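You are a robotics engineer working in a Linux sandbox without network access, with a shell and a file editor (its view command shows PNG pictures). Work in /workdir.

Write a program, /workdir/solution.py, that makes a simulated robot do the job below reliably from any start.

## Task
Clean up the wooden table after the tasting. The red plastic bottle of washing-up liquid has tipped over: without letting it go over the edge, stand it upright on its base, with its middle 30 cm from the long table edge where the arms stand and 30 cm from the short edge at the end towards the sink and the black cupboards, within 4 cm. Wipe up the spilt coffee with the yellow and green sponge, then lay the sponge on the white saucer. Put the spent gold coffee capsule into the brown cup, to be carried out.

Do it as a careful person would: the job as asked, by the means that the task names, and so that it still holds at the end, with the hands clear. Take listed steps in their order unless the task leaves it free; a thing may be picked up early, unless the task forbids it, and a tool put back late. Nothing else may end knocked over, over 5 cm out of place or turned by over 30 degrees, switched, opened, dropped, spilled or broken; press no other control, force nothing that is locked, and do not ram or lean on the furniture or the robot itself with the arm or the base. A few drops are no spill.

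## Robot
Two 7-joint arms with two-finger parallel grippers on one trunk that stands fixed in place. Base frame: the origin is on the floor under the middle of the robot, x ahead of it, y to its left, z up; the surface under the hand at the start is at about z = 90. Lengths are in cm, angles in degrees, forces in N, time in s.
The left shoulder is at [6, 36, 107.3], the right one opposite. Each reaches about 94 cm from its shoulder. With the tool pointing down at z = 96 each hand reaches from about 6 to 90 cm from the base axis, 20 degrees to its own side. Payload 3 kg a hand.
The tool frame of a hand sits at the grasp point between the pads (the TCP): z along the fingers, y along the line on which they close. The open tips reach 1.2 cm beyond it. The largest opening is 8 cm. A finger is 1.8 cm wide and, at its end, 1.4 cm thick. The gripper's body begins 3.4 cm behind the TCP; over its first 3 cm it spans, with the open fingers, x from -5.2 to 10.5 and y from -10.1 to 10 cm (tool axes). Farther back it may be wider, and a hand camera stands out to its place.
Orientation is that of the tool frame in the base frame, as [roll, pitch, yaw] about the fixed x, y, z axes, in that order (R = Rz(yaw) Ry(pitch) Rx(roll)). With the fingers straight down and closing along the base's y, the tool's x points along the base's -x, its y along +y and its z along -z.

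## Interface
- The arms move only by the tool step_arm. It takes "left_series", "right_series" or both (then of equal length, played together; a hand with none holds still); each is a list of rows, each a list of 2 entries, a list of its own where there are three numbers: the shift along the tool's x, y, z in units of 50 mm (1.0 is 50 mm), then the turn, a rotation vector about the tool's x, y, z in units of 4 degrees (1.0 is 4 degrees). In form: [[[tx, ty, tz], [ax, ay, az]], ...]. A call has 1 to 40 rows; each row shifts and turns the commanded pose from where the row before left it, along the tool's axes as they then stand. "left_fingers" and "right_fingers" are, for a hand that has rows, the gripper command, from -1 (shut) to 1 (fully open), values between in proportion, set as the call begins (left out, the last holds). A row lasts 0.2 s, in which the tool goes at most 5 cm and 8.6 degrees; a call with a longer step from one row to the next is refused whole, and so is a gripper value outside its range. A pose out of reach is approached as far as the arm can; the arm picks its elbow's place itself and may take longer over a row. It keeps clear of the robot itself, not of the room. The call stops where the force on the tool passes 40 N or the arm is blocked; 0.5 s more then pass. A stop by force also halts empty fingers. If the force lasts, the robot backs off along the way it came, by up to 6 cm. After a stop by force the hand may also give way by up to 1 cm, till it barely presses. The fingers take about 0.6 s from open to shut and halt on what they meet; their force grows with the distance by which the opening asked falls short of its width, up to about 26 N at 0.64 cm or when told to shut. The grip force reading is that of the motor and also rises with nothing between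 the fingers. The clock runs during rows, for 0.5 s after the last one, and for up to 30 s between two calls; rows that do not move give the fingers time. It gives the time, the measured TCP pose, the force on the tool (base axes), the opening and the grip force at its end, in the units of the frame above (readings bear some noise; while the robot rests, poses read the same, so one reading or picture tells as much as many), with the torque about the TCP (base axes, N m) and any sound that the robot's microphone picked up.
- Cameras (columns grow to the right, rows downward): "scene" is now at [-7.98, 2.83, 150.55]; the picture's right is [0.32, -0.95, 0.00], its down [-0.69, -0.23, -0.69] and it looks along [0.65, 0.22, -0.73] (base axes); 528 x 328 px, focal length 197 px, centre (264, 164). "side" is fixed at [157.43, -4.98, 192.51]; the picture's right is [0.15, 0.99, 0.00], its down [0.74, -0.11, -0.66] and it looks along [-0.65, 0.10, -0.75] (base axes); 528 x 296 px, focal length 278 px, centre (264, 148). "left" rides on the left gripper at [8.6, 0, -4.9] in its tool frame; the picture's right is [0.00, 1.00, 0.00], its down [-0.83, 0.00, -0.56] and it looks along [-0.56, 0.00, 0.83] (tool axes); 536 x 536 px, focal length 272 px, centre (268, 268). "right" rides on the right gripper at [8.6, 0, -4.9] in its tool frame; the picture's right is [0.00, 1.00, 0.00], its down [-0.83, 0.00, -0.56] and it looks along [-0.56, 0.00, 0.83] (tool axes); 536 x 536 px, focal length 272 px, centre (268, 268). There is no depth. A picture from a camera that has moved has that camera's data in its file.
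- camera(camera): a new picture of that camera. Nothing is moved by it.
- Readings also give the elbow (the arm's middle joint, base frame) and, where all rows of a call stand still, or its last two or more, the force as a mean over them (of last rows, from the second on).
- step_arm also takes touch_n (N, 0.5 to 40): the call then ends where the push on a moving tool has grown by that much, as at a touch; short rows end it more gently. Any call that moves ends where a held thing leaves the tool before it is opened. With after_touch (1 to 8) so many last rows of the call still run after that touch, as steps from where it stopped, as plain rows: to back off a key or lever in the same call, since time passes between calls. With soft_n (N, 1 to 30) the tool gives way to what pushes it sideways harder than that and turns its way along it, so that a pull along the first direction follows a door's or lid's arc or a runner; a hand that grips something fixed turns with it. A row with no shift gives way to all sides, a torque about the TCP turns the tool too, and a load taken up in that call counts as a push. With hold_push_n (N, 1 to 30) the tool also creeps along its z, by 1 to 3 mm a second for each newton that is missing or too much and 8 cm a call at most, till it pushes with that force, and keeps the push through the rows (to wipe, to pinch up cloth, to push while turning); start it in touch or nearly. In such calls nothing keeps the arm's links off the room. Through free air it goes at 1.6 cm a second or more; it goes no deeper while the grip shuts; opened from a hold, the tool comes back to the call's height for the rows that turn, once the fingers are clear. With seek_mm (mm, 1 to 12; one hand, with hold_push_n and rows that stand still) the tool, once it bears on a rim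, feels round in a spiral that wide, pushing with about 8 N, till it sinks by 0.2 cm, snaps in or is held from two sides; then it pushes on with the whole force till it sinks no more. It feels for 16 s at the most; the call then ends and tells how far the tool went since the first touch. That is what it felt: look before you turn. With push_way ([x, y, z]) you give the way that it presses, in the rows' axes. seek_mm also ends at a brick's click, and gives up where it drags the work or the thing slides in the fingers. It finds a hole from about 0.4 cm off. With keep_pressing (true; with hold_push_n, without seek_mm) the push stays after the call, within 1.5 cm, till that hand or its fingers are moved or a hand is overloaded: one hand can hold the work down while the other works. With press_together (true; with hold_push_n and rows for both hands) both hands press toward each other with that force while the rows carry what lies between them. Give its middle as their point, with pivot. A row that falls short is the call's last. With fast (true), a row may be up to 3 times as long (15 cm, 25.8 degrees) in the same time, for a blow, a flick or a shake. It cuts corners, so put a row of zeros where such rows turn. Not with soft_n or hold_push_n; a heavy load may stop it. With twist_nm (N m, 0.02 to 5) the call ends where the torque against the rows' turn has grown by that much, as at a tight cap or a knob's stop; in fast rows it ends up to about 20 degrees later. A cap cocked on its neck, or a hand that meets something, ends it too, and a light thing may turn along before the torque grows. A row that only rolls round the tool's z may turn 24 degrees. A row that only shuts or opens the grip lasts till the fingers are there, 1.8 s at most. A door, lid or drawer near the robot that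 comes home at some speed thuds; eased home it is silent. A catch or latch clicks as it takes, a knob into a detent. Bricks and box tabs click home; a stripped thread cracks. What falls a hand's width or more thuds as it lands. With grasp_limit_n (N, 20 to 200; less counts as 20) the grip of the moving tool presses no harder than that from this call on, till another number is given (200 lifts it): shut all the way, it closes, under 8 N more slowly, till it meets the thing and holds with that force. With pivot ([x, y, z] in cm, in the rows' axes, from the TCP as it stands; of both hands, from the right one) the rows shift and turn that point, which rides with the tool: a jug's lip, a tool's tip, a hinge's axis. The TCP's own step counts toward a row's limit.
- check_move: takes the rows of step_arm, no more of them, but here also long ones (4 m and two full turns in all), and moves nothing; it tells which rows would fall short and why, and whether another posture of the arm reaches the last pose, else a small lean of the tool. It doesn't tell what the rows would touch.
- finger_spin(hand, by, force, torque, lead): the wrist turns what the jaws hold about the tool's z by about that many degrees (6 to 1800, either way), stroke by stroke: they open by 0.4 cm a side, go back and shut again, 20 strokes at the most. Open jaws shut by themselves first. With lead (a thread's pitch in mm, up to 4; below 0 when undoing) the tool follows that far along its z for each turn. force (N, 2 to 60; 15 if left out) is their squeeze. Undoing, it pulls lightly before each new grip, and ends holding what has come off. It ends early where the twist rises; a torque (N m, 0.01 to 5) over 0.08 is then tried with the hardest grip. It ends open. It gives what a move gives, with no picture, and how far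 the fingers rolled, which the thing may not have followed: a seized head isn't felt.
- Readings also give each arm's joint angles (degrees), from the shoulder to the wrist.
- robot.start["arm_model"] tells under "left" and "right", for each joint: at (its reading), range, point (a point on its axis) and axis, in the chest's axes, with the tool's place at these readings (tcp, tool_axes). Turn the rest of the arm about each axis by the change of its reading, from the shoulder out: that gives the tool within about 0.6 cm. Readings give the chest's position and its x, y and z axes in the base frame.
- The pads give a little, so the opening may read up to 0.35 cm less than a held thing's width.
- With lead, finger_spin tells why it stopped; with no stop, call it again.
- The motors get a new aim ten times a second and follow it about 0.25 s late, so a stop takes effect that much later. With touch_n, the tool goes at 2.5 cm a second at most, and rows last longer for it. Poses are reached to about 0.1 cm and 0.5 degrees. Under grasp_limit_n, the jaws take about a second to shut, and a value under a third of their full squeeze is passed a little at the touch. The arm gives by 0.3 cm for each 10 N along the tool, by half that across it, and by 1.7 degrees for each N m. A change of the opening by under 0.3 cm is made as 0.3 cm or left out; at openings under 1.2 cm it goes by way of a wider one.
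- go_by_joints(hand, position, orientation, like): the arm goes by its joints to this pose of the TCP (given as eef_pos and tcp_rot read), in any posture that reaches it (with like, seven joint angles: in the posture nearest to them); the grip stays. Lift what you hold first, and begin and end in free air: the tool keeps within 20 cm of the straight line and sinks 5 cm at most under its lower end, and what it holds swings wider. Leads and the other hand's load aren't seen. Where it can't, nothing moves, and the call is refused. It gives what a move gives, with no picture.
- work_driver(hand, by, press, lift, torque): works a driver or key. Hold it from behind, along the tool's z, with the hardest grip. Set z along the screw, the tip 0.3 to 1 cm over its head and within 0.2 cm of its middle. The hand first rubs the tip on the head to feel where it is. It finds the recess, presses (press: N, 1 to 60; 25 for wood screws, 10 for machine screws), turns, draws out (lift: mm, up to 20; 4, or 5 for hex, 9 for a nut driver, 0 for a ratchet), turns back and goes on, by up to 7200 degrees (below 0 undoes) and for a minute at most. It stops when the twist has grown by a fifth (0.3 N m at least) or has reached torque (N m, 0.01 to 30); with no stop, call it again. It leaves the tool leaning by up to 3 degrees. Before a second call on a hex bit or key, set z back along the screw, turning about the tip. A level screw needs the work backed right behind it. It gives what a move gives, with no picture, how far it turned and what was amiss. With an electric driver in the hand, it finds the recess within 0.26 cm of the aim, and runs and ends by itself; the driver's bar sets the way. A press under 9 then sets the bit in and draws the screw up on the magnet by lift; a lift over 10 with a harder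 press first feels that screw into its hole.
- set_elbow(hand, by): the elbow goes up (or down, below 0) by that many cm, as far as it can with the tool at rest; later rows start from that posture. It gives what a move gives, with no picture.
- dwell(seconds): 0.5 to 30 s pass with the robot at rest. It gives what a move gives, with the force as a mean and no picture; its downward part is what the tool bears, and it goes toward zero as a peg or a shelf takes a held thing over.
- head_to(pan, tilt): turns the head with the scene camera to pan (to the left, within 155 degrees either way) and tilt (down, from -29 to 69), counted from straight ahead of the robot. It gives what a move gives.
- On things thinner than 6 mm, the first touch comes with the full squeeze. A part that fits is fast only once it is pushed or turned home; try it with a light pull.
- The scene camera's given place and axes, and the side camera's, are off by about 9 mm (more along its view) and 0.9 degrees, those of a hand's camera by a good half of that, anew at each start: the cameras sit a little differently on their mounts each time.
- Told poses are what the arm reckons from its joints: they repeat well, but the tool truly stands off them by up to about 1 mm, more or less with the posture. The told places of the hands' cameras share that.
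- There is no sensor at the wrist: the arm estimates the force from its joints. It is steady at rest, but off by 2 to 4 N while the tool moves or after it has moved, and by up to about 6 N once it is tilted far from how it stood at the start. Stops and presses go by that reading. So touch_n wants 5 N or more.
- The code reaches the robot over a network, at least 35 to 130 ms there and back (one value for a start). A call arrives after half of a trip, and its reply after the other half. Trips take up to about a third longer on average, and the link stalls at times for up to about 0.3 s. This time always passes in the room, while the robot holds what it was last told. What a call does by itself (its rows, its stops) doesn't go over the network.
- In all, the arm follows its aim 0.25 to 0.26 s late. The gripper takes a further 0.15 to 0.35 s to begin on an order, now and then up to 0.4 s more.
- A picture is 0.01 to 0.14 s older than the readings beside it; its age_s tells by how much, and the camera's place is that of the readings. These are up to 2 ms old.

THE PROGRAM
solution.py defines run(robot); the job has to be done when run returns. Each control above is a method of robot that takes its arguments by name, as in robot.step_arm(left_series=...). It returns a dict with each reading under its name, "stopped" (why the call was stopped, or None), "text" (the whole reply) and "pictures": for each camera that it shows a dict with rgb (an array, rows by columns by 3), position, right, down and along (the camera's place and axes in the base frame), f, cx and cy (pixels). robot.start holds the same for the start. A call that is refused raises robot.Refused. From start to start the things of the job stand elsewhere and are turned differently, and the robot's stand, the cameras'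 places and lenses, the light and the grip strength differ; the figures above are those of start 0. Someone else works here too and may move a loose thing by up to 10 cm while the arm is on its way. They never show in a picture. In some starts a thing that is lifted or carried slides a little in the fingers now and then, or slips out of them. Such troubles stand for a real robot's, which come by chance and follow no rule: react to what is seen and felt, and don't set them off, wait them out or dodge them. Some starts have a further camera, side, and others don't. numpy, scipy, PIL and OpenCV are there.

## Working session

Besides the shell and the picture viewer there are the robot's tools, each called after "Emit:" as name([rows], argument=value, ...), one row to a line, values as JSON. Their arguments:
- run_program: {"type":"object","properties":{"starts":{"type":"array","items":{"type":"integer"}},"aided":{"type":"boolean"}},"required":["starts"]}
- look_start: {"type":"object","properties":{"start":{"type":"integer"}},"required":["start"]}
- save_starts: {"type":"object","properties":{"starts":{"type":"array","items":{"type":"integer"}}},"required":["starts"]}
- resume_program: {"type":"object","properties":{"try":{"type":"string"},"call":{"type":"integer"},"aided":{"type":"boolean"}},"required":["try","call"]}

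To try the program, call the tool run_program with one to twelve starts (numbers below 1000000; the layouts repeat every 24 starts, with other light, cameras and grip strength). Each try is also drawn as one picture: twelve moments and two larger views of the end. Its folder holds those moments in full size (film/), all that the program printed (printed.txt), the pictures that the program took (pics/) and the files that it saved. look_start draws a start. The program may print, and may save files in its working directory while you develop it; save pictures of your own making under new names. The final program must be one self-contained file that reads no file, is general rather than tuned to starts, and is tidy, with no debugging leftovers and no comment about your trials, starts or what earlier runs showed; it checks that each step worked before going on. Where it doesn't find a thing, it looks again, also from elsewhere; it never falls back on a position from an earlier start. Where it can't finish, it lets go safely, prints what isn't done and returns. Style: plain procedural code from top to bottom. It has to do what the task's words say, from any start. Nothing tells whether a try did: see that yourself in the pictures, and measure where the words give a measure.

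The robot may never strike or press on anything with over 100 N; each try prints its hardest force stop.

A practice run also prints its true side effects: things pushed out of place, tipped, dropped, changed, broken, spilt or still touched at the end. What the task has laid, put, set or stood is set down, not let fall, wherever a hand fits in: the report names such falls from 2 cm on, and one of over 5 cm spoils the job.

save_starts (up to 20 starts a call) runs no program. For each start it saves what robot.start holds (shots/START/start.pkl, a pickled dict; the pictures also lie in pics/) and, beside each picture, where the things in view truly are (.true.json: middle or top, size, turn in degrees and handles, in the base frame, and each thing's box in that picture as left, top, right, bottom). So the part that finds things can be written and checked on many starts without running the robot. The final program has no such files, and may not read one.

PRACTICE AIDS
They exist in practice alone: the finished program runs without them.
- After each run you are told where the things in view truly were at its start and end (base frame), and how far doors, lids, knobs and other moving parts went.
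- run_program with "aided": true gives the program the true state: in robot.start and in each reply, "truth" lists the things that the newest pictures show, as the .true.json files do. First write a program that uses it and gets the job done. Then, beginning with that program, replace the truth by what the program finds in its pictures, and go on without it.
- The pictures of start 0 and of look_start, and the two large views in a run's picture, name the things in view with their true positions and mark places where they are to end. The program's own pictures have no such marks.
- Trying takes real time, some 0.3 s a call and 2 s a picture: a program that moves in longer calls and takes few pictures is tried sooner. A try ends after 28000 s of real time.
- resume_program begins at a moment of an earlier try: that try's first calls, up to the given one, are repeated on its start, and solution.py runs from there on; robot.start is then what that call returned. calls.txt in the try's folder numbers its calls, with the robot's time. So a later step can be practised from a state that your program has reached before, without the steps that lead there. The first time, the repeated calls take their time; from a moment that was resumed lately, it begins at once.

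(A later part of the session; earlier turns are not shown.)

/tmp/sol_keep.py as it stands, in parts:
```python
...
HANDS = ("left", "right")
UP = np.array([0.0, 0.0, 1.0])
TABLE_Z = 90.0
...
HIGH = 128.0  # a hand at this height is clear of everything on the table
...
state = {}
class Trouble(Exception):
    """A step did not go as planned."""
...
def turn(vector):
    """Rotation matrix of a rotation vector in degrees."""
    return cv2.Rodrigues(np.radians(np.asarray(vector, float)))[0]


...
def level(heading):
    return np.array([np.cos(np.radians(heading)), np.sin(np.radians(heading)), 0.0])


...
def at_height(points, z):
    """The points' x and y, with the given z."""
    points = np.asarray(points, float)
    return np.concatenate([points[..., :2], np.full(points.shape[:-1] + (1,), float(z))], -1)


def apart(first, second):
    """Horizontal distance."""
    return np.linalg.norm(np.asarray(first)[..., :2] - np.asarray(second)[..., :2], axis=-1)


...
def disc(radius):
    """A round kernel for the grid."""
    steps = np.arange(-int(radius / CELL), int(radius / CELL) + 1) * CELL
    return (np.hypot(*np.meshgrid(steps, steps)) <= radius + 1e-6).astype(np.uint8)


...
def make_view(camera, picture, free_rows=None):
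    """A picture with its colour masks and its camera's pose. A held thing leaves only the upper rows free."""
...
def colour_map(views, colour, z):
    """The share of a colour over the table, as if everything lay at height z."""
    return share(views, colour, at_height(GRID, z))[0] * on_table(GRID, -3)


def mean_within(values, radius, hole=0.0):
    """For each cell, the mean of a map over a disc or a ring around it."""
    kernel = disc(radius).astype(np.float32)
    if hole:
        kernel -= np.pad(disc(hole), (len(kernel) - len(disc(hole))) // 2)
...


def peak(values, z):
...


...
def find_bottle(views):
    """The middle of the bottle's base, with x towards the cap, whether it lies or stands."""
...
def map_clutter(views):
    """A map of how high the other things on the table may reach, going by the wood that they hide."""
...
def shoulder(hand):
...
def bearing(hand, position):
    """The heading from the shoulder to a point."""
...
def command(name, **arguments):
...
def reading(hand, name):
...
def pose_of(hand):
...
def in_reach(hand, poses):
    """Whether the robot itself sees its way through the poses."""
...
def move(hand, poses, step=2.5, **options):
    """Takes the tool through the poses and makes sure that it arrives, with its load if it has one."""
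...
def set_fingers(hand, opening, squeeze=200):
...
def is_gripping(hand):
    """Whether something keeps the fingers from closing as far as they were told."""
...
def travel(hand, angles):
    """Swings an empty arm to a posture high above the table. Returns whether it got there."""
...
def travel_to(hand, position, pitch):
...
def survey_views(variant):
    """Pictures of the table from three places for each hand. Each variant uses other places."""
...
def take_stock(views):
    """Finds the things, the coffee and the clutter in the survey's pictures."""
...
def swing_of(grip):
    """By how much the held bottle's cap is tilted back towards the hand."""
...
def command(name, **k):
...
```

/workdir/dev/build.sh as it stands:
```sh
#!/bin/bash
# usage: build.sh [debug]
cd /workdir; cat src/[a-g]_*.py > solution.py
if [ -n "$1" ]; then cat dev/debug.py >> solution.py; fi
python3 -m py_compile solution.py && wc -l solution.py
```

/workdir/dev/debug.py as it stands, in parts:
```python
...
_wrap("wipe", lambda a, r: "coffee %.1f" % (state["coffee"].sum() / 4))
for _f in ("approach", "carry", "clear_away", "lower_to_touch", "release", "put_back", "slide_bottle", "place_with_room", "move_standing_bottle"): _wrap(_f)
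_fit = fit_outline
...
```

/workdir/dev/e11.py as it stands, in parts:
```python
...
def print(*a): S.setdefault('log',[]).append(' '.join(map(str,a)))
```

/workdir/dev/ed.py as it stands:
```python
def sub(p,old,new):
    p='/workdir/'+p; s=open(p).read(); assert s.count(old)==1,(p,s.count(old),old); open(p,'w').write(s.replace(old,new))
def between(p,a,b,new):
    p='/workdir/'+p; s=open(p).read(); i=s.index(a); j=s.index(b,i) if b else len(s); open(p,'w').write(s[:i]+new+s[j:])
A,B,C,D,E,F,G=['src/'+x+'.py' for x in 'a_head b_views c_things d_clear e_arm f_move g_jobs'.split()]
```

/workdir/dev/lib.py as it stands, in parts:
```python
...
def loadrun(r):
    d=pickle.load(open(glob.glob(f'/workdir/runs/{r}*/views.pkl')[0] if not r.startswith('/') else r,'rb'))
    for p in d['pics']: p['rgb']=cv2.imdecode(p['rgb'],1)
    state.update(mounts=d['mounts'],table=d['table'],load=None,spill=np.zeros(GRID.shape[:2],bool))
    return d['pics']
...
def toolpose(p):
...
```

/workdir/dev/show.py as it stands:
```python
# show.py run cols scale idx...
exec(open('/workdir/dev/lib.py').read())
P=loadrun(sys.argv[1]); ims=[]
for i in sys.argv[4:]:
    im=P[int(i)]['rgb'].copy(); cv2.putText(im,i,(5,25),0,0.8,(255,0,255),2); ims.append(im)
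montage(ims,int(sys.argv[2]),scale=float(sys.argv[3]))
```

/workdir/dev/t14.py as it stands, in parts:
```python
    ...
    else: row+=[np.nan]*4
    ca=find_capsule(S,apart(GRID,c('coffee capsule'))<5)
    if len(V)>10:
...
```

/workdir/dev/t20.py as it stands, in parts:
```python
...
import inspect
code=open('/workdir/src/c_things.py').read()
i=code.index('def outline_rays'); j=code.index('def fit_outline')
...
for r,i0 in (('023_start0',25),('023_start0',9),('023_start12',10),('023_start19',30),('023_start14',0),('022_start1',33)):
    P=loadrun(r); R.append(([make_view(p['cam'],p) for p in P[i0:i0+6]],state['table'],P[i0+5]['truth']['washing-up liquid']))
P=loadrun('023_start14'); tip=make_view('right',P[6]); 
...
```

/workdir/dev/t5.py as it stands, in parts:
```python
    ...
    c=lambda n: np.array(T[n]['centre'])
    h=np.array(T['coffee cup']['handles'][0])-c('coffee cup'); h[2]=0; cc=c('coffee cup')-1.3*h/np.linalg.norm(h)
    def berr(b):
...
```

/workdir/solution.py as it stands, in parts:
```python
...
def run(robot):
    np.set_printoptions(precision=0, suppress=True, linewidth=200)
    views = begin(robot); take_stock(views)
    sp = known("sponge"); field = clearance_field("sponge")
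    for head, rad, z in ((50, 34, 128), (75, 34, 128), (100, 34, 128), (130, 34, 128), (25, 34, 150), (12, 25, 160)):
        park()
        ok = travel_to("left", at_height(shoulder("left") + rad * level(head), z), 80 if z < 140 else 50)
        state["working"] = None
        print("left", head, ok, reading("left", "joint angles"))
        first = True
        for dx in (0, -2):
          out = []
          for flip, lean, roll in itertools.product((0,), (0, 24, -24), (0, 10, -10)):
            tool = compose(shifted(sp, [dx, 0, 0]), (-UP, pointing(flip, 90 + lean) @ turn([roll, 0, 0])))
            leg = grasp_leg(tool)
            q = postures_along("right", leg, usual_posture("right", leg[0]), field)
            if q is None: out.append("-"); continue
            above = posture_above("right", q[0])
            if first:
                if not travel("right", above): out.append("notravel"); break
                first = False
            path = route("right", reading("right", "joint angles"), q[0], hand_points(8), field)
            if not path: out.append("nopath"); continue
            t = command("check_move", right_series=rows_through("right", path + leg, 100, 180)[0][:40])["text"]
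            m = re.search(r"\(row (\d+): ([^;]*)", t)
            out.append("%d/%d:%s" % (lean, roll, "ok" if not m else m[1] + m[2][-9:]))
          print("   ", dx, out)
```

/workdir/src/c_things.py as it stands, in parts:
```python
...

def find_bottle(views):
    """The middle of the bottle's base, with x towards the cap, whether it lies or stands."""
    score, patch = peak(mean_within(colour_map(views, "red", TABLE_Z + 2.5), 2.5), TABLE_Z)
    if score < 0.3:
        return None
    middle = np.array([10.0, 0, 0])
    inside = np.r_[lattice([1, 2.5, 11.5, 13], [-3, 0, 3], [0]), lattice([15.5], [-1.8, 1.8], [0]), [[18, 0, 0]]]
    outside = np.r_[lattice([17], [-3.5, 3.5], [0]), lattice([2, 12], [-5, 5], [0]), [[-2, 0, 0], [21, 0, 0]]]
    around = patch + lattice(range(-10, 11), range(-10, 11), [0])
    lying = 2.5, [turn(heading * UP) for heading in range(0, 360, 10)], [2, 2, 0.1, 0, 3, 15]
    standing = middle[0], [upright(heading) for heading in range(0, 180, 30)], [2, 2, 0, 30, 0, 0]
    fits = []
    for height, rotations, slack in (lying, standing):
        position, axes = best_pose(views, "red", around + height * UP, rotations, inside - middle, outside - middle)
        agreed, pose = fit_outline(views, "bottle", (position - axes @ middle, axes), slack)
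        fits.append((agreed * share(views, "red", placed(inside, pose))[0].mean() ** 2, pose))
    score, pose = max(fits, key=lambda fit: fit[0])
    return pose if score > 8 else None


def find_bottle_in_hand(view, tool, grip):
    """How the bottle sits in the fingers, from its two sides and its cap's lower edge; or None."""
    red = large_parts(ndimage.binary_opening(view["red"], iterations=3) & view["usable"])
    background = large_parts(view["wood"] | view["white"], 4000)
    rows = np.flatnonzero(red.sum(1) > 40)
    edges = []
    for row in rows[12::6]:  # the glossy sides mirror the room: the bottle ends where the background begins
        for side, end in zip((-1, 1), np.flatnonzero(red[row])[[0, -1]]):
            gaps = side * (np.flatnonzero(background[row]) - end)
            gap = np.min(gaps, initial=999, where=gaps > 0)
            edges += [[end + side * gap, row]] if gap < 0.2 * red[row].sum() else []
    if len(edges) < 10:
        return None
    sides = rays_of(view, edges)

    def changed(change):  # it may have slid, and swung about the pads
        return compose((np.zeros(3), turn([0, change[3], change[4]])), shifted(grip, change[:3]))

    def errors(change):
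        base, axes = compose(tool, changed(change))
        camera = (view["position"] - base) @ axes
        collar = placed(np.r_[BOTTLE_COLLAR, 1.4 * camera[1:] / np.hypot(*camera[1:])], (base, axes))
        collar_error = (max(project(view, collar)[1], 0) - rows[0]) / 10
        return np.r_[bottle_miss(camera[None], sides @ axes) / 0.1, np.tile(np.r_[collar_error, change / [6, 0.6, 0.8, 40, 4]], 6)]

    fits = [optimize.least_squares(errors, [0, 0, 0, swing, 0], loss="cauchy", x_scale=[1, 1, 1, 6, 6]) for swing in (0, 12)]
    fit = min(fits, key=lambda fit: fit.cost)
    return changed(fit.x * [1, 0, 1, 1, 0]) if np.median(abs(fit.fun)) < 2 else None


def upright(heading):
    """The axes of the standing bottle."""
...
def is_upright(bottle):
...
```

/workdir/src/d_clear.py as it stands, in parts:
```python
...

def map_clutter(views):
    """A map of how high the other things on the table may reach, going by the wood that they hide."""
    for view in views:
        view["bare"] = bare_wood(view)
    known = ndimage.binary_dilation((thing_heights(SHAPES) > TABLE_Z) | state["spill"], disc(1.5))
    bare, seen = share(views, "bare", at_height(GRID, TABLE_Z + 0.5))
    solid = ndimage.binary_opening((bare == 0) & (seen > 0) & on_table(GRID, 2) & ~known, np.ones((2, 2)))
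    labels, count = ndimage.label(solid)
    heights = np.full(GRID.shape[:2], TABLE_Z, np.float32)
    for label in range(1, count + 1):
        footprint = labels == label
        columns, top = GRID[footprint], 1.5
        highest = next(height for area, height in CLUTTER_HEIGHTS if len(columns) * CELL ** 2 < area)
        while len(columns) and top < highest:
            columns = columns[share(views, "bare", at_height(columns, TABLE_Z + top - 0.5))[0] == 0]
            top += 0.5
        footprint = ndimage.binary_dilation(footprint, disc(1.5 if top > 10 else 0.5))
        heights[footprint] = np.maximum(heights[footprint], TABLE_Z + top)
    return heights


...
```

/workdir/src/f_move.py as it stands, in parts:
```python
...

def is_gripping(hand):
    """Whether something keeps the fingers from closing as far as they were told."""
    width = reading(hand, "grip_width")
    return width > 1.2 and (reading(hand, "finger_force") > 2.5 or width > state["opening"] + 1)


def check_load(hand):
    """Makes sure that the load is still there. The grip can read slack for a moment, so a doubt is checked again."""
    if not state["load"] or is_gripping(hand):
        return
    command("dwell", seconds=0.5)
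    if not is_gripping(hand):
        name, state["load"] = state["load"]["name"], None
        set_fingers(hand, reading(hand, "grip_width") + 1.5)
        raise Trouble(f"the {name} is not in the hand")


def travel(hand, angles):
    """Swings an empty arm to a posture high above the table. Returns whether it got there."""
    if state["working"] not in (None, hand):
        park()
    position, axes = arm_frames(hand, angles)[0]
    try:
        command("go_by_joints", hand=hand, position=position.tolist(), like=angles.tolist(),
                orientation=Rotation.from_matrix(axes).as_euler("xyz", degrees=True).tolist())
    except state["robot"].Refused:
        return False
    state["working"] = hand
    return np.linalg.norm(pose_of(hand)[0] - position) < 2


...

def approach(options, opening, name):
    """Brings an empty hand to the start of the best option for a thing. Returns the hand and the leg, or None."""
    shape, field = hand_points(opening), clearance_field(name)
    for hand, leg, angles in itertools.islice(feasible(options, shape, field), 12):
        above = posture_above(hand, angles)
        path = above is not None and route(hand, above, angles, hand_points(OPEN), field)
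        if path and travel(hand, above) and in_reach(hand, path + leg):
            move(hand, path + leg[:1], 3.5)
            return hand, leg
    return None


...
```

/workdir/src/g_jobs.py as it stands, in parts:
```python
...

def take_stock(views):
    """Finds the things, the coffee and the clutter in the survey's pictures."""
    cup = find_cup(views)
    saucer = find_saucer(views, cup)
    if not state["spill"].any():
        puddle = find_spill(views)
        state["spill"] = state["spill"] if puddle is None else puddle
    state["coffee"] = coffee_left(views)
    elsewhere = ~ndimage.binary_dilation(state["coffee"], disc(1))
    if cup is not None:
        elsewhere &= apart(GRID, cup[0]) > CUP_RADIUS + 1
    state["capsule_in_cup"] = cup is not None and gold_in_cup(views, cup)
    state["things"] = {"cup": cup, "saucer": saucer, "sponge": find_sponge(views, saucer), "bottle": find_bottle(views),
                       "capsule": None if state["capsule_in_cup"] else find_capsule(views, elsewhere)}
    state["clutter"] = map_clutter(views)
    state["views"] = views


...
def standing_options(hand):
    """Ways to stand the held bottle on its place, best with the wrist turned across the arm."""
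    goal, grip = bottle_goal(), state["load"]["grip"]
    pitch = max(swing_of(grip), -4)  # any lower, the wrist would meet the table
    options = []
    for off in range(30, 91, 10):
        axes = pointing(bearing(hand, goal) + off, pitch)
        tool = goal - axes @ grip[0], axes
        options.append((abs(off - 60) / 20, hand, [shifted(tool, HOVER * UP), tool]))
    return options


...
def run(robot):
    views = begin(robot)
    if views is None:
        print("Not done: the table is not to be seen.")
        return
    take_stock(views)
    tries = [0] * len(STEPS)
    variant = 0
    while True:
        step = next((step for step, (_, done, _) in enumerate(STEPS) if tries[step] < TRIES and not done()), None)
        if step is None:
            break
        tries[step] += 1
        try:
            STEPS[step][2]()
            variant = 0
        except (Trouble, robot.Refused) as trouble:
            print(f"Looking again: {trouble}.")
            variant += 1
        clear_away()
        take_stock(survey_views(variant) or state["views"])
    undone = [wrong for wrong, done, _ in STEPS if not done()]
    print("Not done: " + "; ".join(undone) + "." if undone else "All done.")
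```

```bash
cd /workdir; cat > /tmp/e.py <<'EOF'
exec(open('/workdir/dev/ed.py').read())
between(F,'def is_gripping(','def travel(','''def is_gripping(hand):
    """Whether there is something between the fingers. A grip that reads slack is given a moment to settle."""
    if reading(hand, "finger_force") < 2.5:
        command("dwell", seconds=1)
    width = reading(hand, "grip_width")
    return width > 1.2 and (reading(hand, "finger_force") > 2.5 or width > state["opening"] + 1)


def check_load(hand):
    if state["load"] and not is_gripping(hand):
        name, state["load"] = state["load"]["name"], None
        set_fingers(hand, reading(hand, "grip_width") + 1.5)
        raise Trouble(f"the {name} is not in the hand")


''')
sub(F,'''def approach(options, opening, name):''','''def make_way(hand, position):
    """For work close to the other arm's shoulder, that arm faces the spot, as it is slimmest so, and holds its hand up."""
    other = HANDS[hand == "left"]
    if apart(position, shoulder(other)) < 25 and pose_of(other)[0][2] < HIGH + 20:
        travel_to(other, at_height(shoulder(other) + 24 * level(bearing(other, position)), HIGH + 36), 45)
        state["working"] = None


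def approach(options, opening, name):''')
sub(F,'''        if path and travel(hand, above) and in_reach(hand, path + leg):
            move(hand, path + leg[:1], 3.5)
            return hand, leg
''','''        if not path:
            continue
        make_way(hand, leg[1][0])
        if travel(hand, above) and in_reach(hand, path + leg):
            move(hand, path + leg[:1], 3.5)
            return hand, leg
''')
EOF
python3 /tmp/e.py; cat > dev/t19.py <<'EOF'
exec(open('/workdir/dev/lib.py').read())
P=loadrun('024_start53')
_f=fit_outline
def fit_outline(*a):
    r=_f(*a); print('  fit',round(r[0],1),r[1][0],r[1][1][:,0]); return r
for rng in (range(9,15),range(18,24),range(24,30),range(33,39)):
    V=[make_view(P[i]['cam'],P[i]) for i in rng]
    print(rng,[ (z,peak(mean_within(colour_map(V,"red",TABLE_Z+z),2.5),TABLE_Z)) for z in (2.5,7,12)])
    print(find_bottle(V))
EOF
python3 dev/t19.py; python3 dev/show.py 024_start53 3 0.7 12 13 14 21 22 23
```

```text
range(9, 15) [(2.5, (np.float32(0.47325084), array([ 48.5, -57.5,  90. ]))), (7, (np.float32(0.6213992), array([ 49.5, -57. ,  90. ]))), (12, (np.float32(0.6625511), array([ 49.5, -56.5,  90. ])))]
  fit 22.6 [ 60.58 -63.68  92.5 ] [-0.89  0.45  0.  ]
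  fit 84.7 [ 49.81 -57.51  90.  ] [0. 0. 1.]
(array([ 49.81, -57.51,  90.  ]), array([[ 0.  , -0.53, -0.85],
       [ 0.  ,  0.85, -0.53],
       [ 1.  ,  0.  ,  0.  ]]))
range(18, 24) [(2.5, (np.float32(0.4773661), array([ 49., -60.,  90.]))), (7, (np.float32(0.6121399), array([ 49., -57.,  90.]))), (12, (np.float32(0.6502055), array([ 49.5, -56.5,  90. ])))]
  fit 26.3 [ 41.64 -68.68  92.5 ] [0.54 0.84 0.01]
  fit 32.8 [ 49.17 -57.27  90.  ] [-0.  0.  1.]
None
range(24, 30) [(2.5, (np.float32(0.53909445), array([ 50., -58.,  90.]))), (7, (np.float32(0.74485564), array([ 50.5, -58. ,  90. ]))), (12, (np.float32(0.8600819), array([ 50.5, -58.5,  90. ])))]
  fit 31.6 [ 38.52 -55.02  92.5 ] [ 0.98 -0.19 -0.  ]
  fit 82.0 [ 49.89 -57.55  90.  ] [0. 0. 1.]
(array([ 49.89, -57.55,  90.  ]), array([[ 0.  , -0.48, -0.88],
       [ 0.  ,  0.88, -0.48],
       [ 1.  , -0.  ,  0.  ]]))
range(33, 39) [(2.5, (np.float32(0.49176937), array([ 49., -60.,  90.]))), (7, (np.float32(0.6141976), array([ 49. , -56.5,  90. ]))), (12, (np.float32(0.65637827), array([ 49.5, -56.5,  90. ])))]
  fit 28.7 [ 44.36 -43.89  92.51] [ 0.39 -0.92 -0.01]
  fit 28.6 [ 49.2  -57.22  90.  ] [-0.  0.  1.]
None
```

View /workdir/dev/m.png

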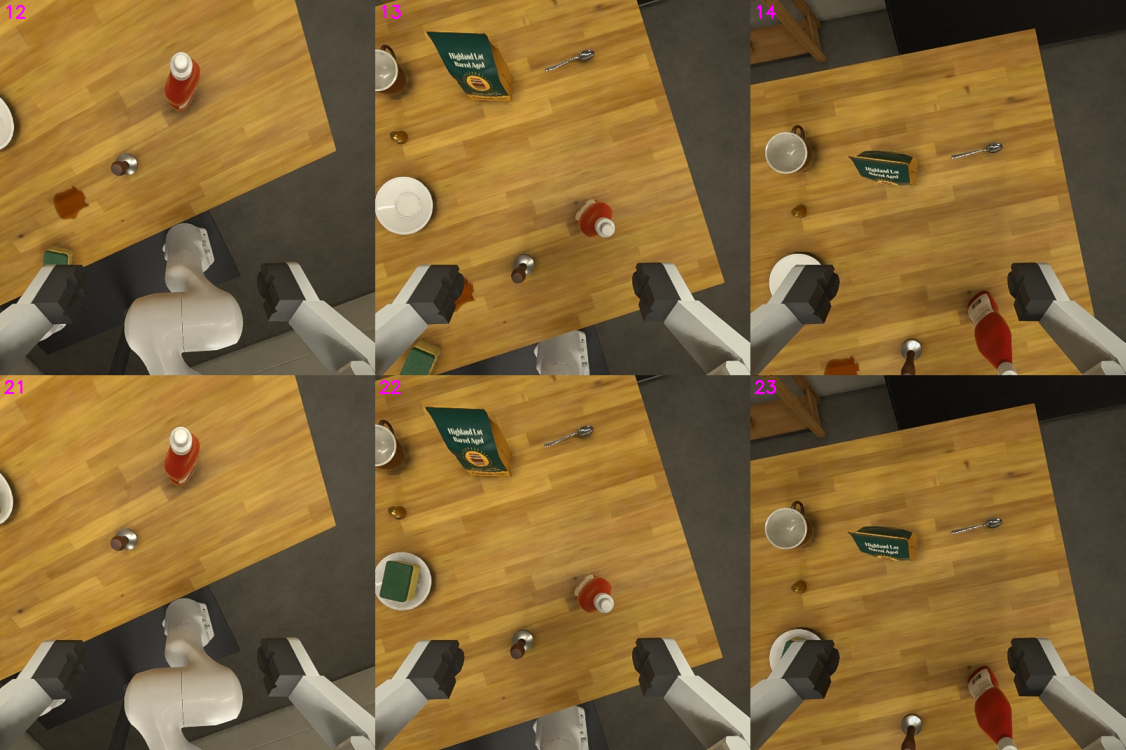

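```bash
cd /workdir; cat > /tmp/e.py <<'EOF'
exec(open('/workdir/dev/ed.py').read())
sub(C,'''    lying = 2.5, [turn(heading * UP) for heading in range(0, 360, 10)], [2, 2, 0.1, 0, 3, 15]
    standing = middle[0], [upright(heading) for heading in range(0, 180, 30)], [2, 2, 0, 30, 0, 0]
    fits = []
    for height, rotations, slack in (lying, standing):
''','''    lying = [(2.5, [turn(heading * UP) for heading in range(0, 360, 10)], [2, 2, 0.1, 0, 3, 15])]
    standing = [(middle[0], [upright(heading)], [2, 2, 0, 30, 0, 0]) for heading in (0, 45, 90, 135)]
    fits = []
    for height, rotations, slack in lying + standing:
''')
EOF
python3 /tmp/e.py; cat > dev/reg.py <<'EOF'
# regression of the survey finders against truth: reg.py RUNGLOB
exec(open('/workdir/dev/lib.py').read())
import os
src=open('/workdir/src/c_things.py').read(); i=src.index('def find_bottle(views)'); j=src.index('def find_bottle_in_hand')
exec(src[i:j].replace('    score, pose = max(fits','    state["fits"]=[f[0] for f in fits]\n    score, pose = max(fits'))
N={'bottle':'washing-up liquid','sponge':'sponge','saucer':'saucer','cup':'coffee cup','capsule':'coffee capsule'}
for d in sorted(sum([glob.glob('/workdir/runs/'+g+'*/views.pkl') for g in sys.argv[1:]],[])):
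    P=loadrun(d); i=0; out=[]; k=0; seen=set()
    while i<len(P):
        j=i
        while j<len(P) and toolpose(P[j])[0][2]>132 and j-i<6: j+=1
        if j==i: i+=1; continue
        T=P[j-1]['truth']; key=(str([T[n]['centre'] for n in N.values() if n in T]),tuple(np.round(P[i]['position'])))
        V=[make_view(p['cam'],p) for p in P[i:j]]; i0,i=i,j
        if key in seen: continue
        seen.add(key); state['fits']=[0,0]; take_stock(V); msg=[]
        for n,t in N.items():
            p=state['things'][n]
            if t not in T: continue
            c=np.array(T[t]['centre'])
            if n=='capsule':
                inside=apart(c,T['coffee cup']['centre'])<4.5
                if inside!=state['capsule_in_cup']: msg.append('INCUP %s'%inside)
                if inside: continue
            if p is None: msg.append(n+' NONE'); continue
            e=apart(p[0]+(11.25*p[1][:,0] if n=='bottle' else 0),c)
            if n=='bottle' and is_upright(p)!=(c[2]>100): msg.append('UPRIGHT wrong')
            if e>(1.7 if n=='cup' else 0.7): msg.append('%s %.1f'%(n,e))
        f=state['fits']; out.append('%d:%s%.0f/%.0f %s'%(i0,'' if j-i0==6 else 'n%d '%(j-i0),f[0],max(f[1:]),','.join(msg)))
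    print(d.split('/')[-2],' | '.join(out),flush=True)
EOF
(python3 dev/reg.py 023 024_start1 024_start53 024_start54 > /tmp/r1.txt 2>&1 &  python3 dev/reg.py 024_start5[5-9] 024_start6 > /tmp/r2.txt 2>&1; wait); cat /tmp/r1.txt /tmp/r2.txt
```

```text
023_start0 0:116/5  | 9:2/58  | 18:2/59  | 25:1/22  | 31:2/45  | 40:3/56 
023_start12 0:77/2  | 10:1/29  | 19:3/42  | 28:3/40 
023_start14 0:39/5  | 7:25/3  | 14:43/4  | 21:31/6  | 64:34/5  | 71:22/4  | 78:46/3  | 85:30/5  | 92:25/4  | 99:43/3  | 106:34/4  | 113:26/4  | 120:44/3  | 129:31/5 
023_start17 0:63/2  | 9:2/34  | 18:2/36  | 27:2/38 
023_start19 0:39/2  | 7:114/12  | 14:73/6  | 21:111/12  | 30:2/40  | 39:3/43  | 48:2/39 
023_start3 0:38/3  | 7:104/17  | 16:2/43  | 25:4/42 
024_start12 0:70/2  | 9:1/46  | 18:2/44  | 27:2/43 
024_start14 0:36/4  | 7:141/20  | 16:3/34  | 25:1/36  | 34:2/37 
024_start53 0:151/6  | 9:1/26  | 18:2/22  | 24:5/21  | 33:1/26  | 39:5/21 
024_start54 0:125/4  | 7:116/3  | 14:189/15  | 21:134/4  | 30:3/40  | 39:3/36  | 48:3/38 
024_start55 0:129/4  | 8:93/4  | 17:1/28  | 23:3/30  | 29:2/31  | 35:2/28  | 74:2/27 
024_start56 0:137/3  | 9:1/49  | 18:2/49  | 27:1/50 
024_start57 0:119/8  | 9:2/47  | 18:3/44  | 25:1/31  | 31:2/44  | 37:3/43  | 46:3/40 
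024_start58 0:139/5  | 8:79/8  | 18:1/44  | 27:3/44  | 34:1/29  | 43:2/43 
024_start59 0:103/6  | 7:111/4  | 16:4/54  | 25:1/55  | 32:2/37  | 41:2/50 
024_start61 0:114/4  | 9:1/50  | 18:3/51  | 25:1/30  | 34:4/50 
024_start63 0:129/5  | 9:1/35  | 18:2/33  | 27:2/35 
024_start64 0:137/4  | 9:3/52  | 18:2/50  | 27:2/53 
```

```bash
cd /workdir; cat dev/t15.py; python3 dev/t15.py 024_start58 024_start12 024_start55 2>&1 | tail -20; python3 dev/show.py 024_start58 4 0.55 7 15 16 17
```

```text
exec(open('/workdir/dev/lib.py').read())
ims=[]
for run in sys.argv[1:]:
  for f in sorted(glob.glob(f'/workdir/runs/{run}*/views.pkl')):
    P=loadrun(f)
    for i,p in enumerate(P):
        T=p['truth'].get('washing-up liquid'); tool=toolpose(p)
        if not T or np.linalg.norm(T['centre']-tool[0])>4: continue
        v=make_view('right',p,345); c=np.array(T['centre'])
        t0=time.time(); g=find_bottle_in_hand(v,tool,(np.array([-10.1,0,0]),turn([180,0,0])))
        if g is None: print(f[14:25],i,None); continue
        b=compose(tool,g)
        print(f[14:25],i,'true tilt',T['tilt'],'est %.1f'%np.degrees(np.arccos(b[1][2,0])),'swing %.1f'%np.degrees(np.arcsin(-g[1][2,0])),'centre err',(b[0]+11.25*b[1][:,0]-c)@tool[1],g[0],'%.2fs'%(time.time()-t0))
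024_start58 7 true tilt 72 est 73.7 swing 16.3 centre err [-0.26 -0.05 -0.21] [-9.68  0.    2.94] 0.07s
024_start58 15 true tilt 72 est 76.3 swing 15.7 centre err [ 0.26  0.07 -0.29] [-9.28  0.    2.58] 0.09s
024_start58 16 true tilt 20 est 19.9 swing -6.4 centre err [-0.29 -0.08 -0.25] [-10.11   0.    -1.27] 0.09s
024_start58 17 true tilt 3 est 3.4 swing -7.1 centre err [-0.15 -0.03 -0.06] [-9.95  0.   -1.25] 0.08s
024_start12 7 true tilt 90 est 89.8 swing 0.7 centre err [0.12 0.07 0.23] [-9.89  0.    0.23] 0.06s
024_start12 8 true tilt 1 est 1.8 swing 1.7 centre err [ 0.11 -0.01  0.15] [-9.91  0.    0.43] 0.05s
024_start55 7 true tilt 90 est 91.0 swing -1.2 centre err [-0.01 -0.03 -0.08] [-10.04   0.    -0.17] 0.09s
024_start55 15 true tilt 90 est 90.9 swing -0.9 centre err [-0.03 -0.07 -0.06] [-9.97  0.   -0.17] 0.06s
024_start55 16 true tilt 1 est 1.0 swing 0.0 centre err [-0.28  0.01 -0.24] [-10.17   0.    -0.16] 0.06s
```

View /workdir/dev/m.png

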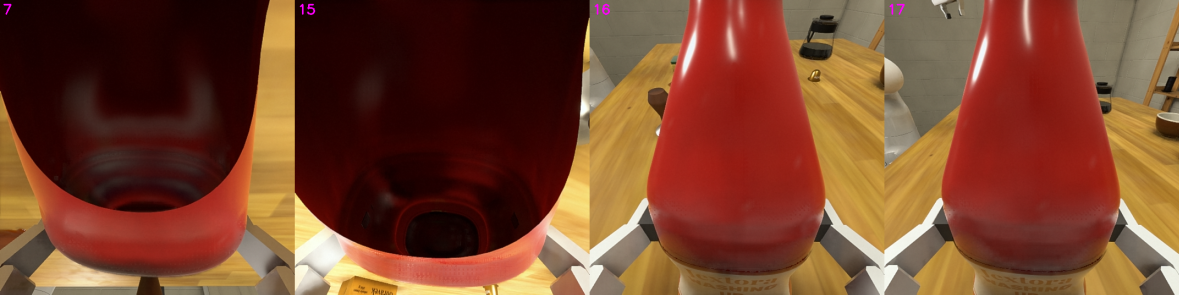

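```bash
cd /workdir; grep -h " p-[5-9] \| p-1[0-9] " runs/02[1-4]*/log.txt | sed 's/  */ /g' | cut -c1-200 | head -20; grep -h "in hand" runs/02[34]*/log.txt | awk '{print $NF}' | tr '\n' ' '; echo; grep -h "fingers=-1.0 grasp=200" runs/02[34]*/log.txt | grep w7.7 | grep -o "g[0-9][0-9]\.[0-9]" | sort | tr '\n' ' '
```

```text
32 t72 step series=22 r [ 50.5 -16.4 104.1] p-11 h85 w7.7 g36.0 F[-2.5 -0.9 -8. ] 
34 t75 step series=13 touch=6 r [ 50.5 -16.4 100.3] p-11 h85 w7.7 g36.2 F[-1.8 -1.1 -5.4] STOP in row 13 (right hand): touch 
35 t77 step series=5 fingers=1.0 grasp=200 r [ 50.6 -16.4 100.3] p-11 h85 w8.0 g0.1 F[-1. -1.3 -1.5] 
36 t79 step series=9 r [ 49.3 -24. 98.9] p-11 h85 w8.0 g0.1 F[-1.1 1. -1.5] STOP in row 9 (right hand): the arm was blocked (hand on something outside) 
37 t84 step series=21 r [ 49.3 -24. 127.9] p-11 h85 w8.0 g0.0 F[-2.6 0.5 -3.6] 
103 t203 step series=22 r [ 50.5 -16.5 104. ] p-11 h85 w7.7 g36.2 F[-1.5 0.2 -7.3] 
105 t206 step series=13 touch=6 r [ 50.6 -16.5 100.3] p-11 h85 w7.7 g36.3 F[-1.5 0.3 -6.9] STOP in row 13 (right hand): touch 
106 t208 step series=5 fingers=1.0 grasp=200 r [ 50.6 -16.5 100.3] p-11 h85 w8.0 g0.0 F[-1.1 0.3 -1.4] 
107 t210 step series=10 r [ 49.1 -25.1 98.7] p-11 h85 w8.0 g0.0 F[-1.4 0.5 -1.5] 
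108 t215 step series=21 r [ 49.1 -25.2 127.9] p-10 h85 w8.0 g0.0 F[-1.8 0.8 -3.2] 
32 t72 step series=22 r [ 49.9 -17.7 102.9] p-6 h81 w7.7 g38.8 F[ 0.2 3.2 -4.4] 
35 t78 step series=22 r [ 49.9 -17.4 102.7] p-15 h84 w7.6 g35.3 F[0.2 3. 3.1] 
72 t163 step series=19 r [ 50.1 -17.4 103.8] p-6 h80 w7.5 g38.1 F[ 0.2 4.6 23.7] 
74 t165 step series=6 touch=6 r [ 50.1 -17.4 103.8] p-6 h80 w7.5 g38.9 F[1.1 3.7 0.8] STOP in row 4 (right hand): touch 
75 t167 step series=5 fingers=1.0 grasp=200 r [ 50. -17.5 103.7] p-5 h80 w8.0 g0.0 F[1.1 3.1 2.1] 
76 t169 step series=10 r [ 48.5 -26.3 102.8] p-5 h80 w8.0 g0.0 F[0.4 3.2 0.7] 
77 t174 step series=21 r [ 48.6 -26.3 128. ] p-5 h81 w8.0 g0.1 F[ 0.7 3.3 -0.1] 
-1.6 1.4 -1.9 3.4 3.2 -1.0 0.2 -0.5 -0.0 -0.5 -0.0 0.6 1.8 0.2 0.4 -0.8 -0.3 -0.5 -0.2 -1.4 -1.1 -0.2 -0.4 -0.2 -0.4 3.2 16.2 13.0 -6.6 -7.4 -1.4 0.1 -1.4 -0.3 0.7 2.8 -0.4 0.4 
g22.2 g22.2 g22.5 g25.1 g26.2 g29.2 g30.6 g31.7 g31.8 g32.7 g33.7 g36.1 g36.8 g36.9 g37.2 g37.6 g38.3 g39.3 g40.8 g44.2 
```

```bash
cd /workdir; cat > /tmp/e.py <<'EOF'
exec(open('/workdir/dev/ed.py').read())
sub(C,'''    fits = [optimize.least_squares(errors, [0, 0, 0, swing, 0], loss="cauchy", x_scale=[1, 1, 1, 6, 6]) for swing in (0, 12)]
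''','''    bounds = -np.inf, [0.2] + [np.inf] * 4  # along its length it slides only towards its base
    fits = [optimize.least_squares(errors, [0, 0, 0, swing, 0], bounds=bounds, loss="cauchy", x_scale=[1, 1, 1, 6, 6])
            for swing in (0, 12)]
''')
sub(G,'max(swing_of(grip), -4)','max(swing_of(grip), -7)')
sub(D,'def map_clutter(views):','def map_clutter(views, margin):')
sub(D,'''going by the wood that they hide."""''','''going by the wood that they hide.

    The tall ones are widened by the margin, as they may overhang their foot.
    """''')
sub(D,'disc(1.5 if top > 10 else 0.5)','disc(margin if top > 10 else 0.5)')
sub(G,'def take_stock(views):','def take_stock(views, margin=1.5):')
sub(G,'map_clutter(views)','map_clutter(views, margin)')
sub(G,'take_stock(survey_views(variant) or state["views"])','take_stock(survey_views(variant) or state["views"], 1.5 if variant < 4 else 0)')
sub('dev/debug.py','"move_standing_bottle"','"move_standing_bottle", "make_way"')
EOF
python3 /tmp/e.py; dev/build.sh debug; python3 dev/t15.py 024_start58 024_start12 023_start12 022_start0 2>&1 | tail -22
```

```text
1521 solution.py
024_start58 7 true tilt 72 est 73.7 swing 16.3 centre err [-0.27 -0.05 -0.21] [-9.68  0.    2.94] 0.07s
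024_start58 15 true tilt 72 est 75.4 swing 16.7 centre err [-0.01  0.07 -0.27] [-9.5   0.    2.78] 0.05s
024_start58 16 true tilt 20 est 19.9 swing -6.4 centre err [-0.29 -0.08 -0.25] [-10.11   0.    -1.27] 0.10s
024_start58 17 true tilt 3 est 3.4 swing -7.1 centre err [-0.15 -0.03 -0.07] [-9.95  0.   -1.25] 0.06s
024_start12 7 true tilt 90 est 89.9 swing 0.5 centre err [0.11 0.07 0.2 ] [-9.9   0.    0.17] 0.09s
024_start12 8 true tilt 1 est 1.8 swing 1.7 centre err [ 0.11 -0.01  0.15] [-9.91  0.    0.43] 0.05s
023_start12 7 true tilt 90 est 90.7 swing -1.6 centre err [ 0.03  0.01 -0.02] [-9.96  0.   -0.13] 0.08s
023_start12 8 true tilt 2 est 3.2 swing 3.1 centre err [ 0.09 -0.    0.16] [-12.33   0.     0.64] 0.04s
023_start12 9 true tilt 2 est 1.2 swing 3.1 centre err [0.03 0.02 0.16] [-12.33   0.     0.64] 0.04s
022_start0/ 7 true tilt 90 est 90.2 swing -0.1 centre err [ 0.03  0.05 -0.07] [-10.09   0.    -0.01] 0.06s
022_start0/ 8 true tilt 1 est 1.0 swing -0.1 centre err [ 0.01  0.06 -0.23] [-10.12   0.    -0.09] 0.06s
022_start0/ 9 true tilt 4 est 4.3 swing 0.0 centre err [-0.05  0.03 -0.21] [-10.1    0.    -0.02] 0.06s
022_start0/ 24 true tilt 74 est 90.3 swing 0.0 centre err [-0.68  0.1  -1.99] [-9.9   0.   -2.39] 0.14s
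022_start0/ 25 true tilt 5 est 10.8 swing -0.1 centre err [-0.63  0.09 -2.14] [-9.9   0.   -2.49] 0.09s
022_start0/ 26 true tilt 8 est 7.5 swing 0.2 centre err [-0.67  0.06 -2.16] [-9.91  0.   -2.41] 0.12s
022_start0/ 27 true tilt 14 est 6.9 swing 0.2 centre err [-0.75  0.12 -2.15] [-9.91  0.   -2.4 ] 0.13s
022_start0/ 35 true tilt 90 est 88.3 swing 3.7 centre err [ 0.14 -0.06  0.23] [-9.92  0.    0.56] 0.05s
022_start0/ 36 true tilt 7 est 7.1 swing -4.3 centre err [ 0.09  0.06 -0.31] [-13.36   0.    -1.  ] 0.04s
022_start0/ 44 true tilt 90 est 88.7 swing 2.3 centre err [0.06 0.   0.24] [-10.11   0.     0.43] 0.08s
```

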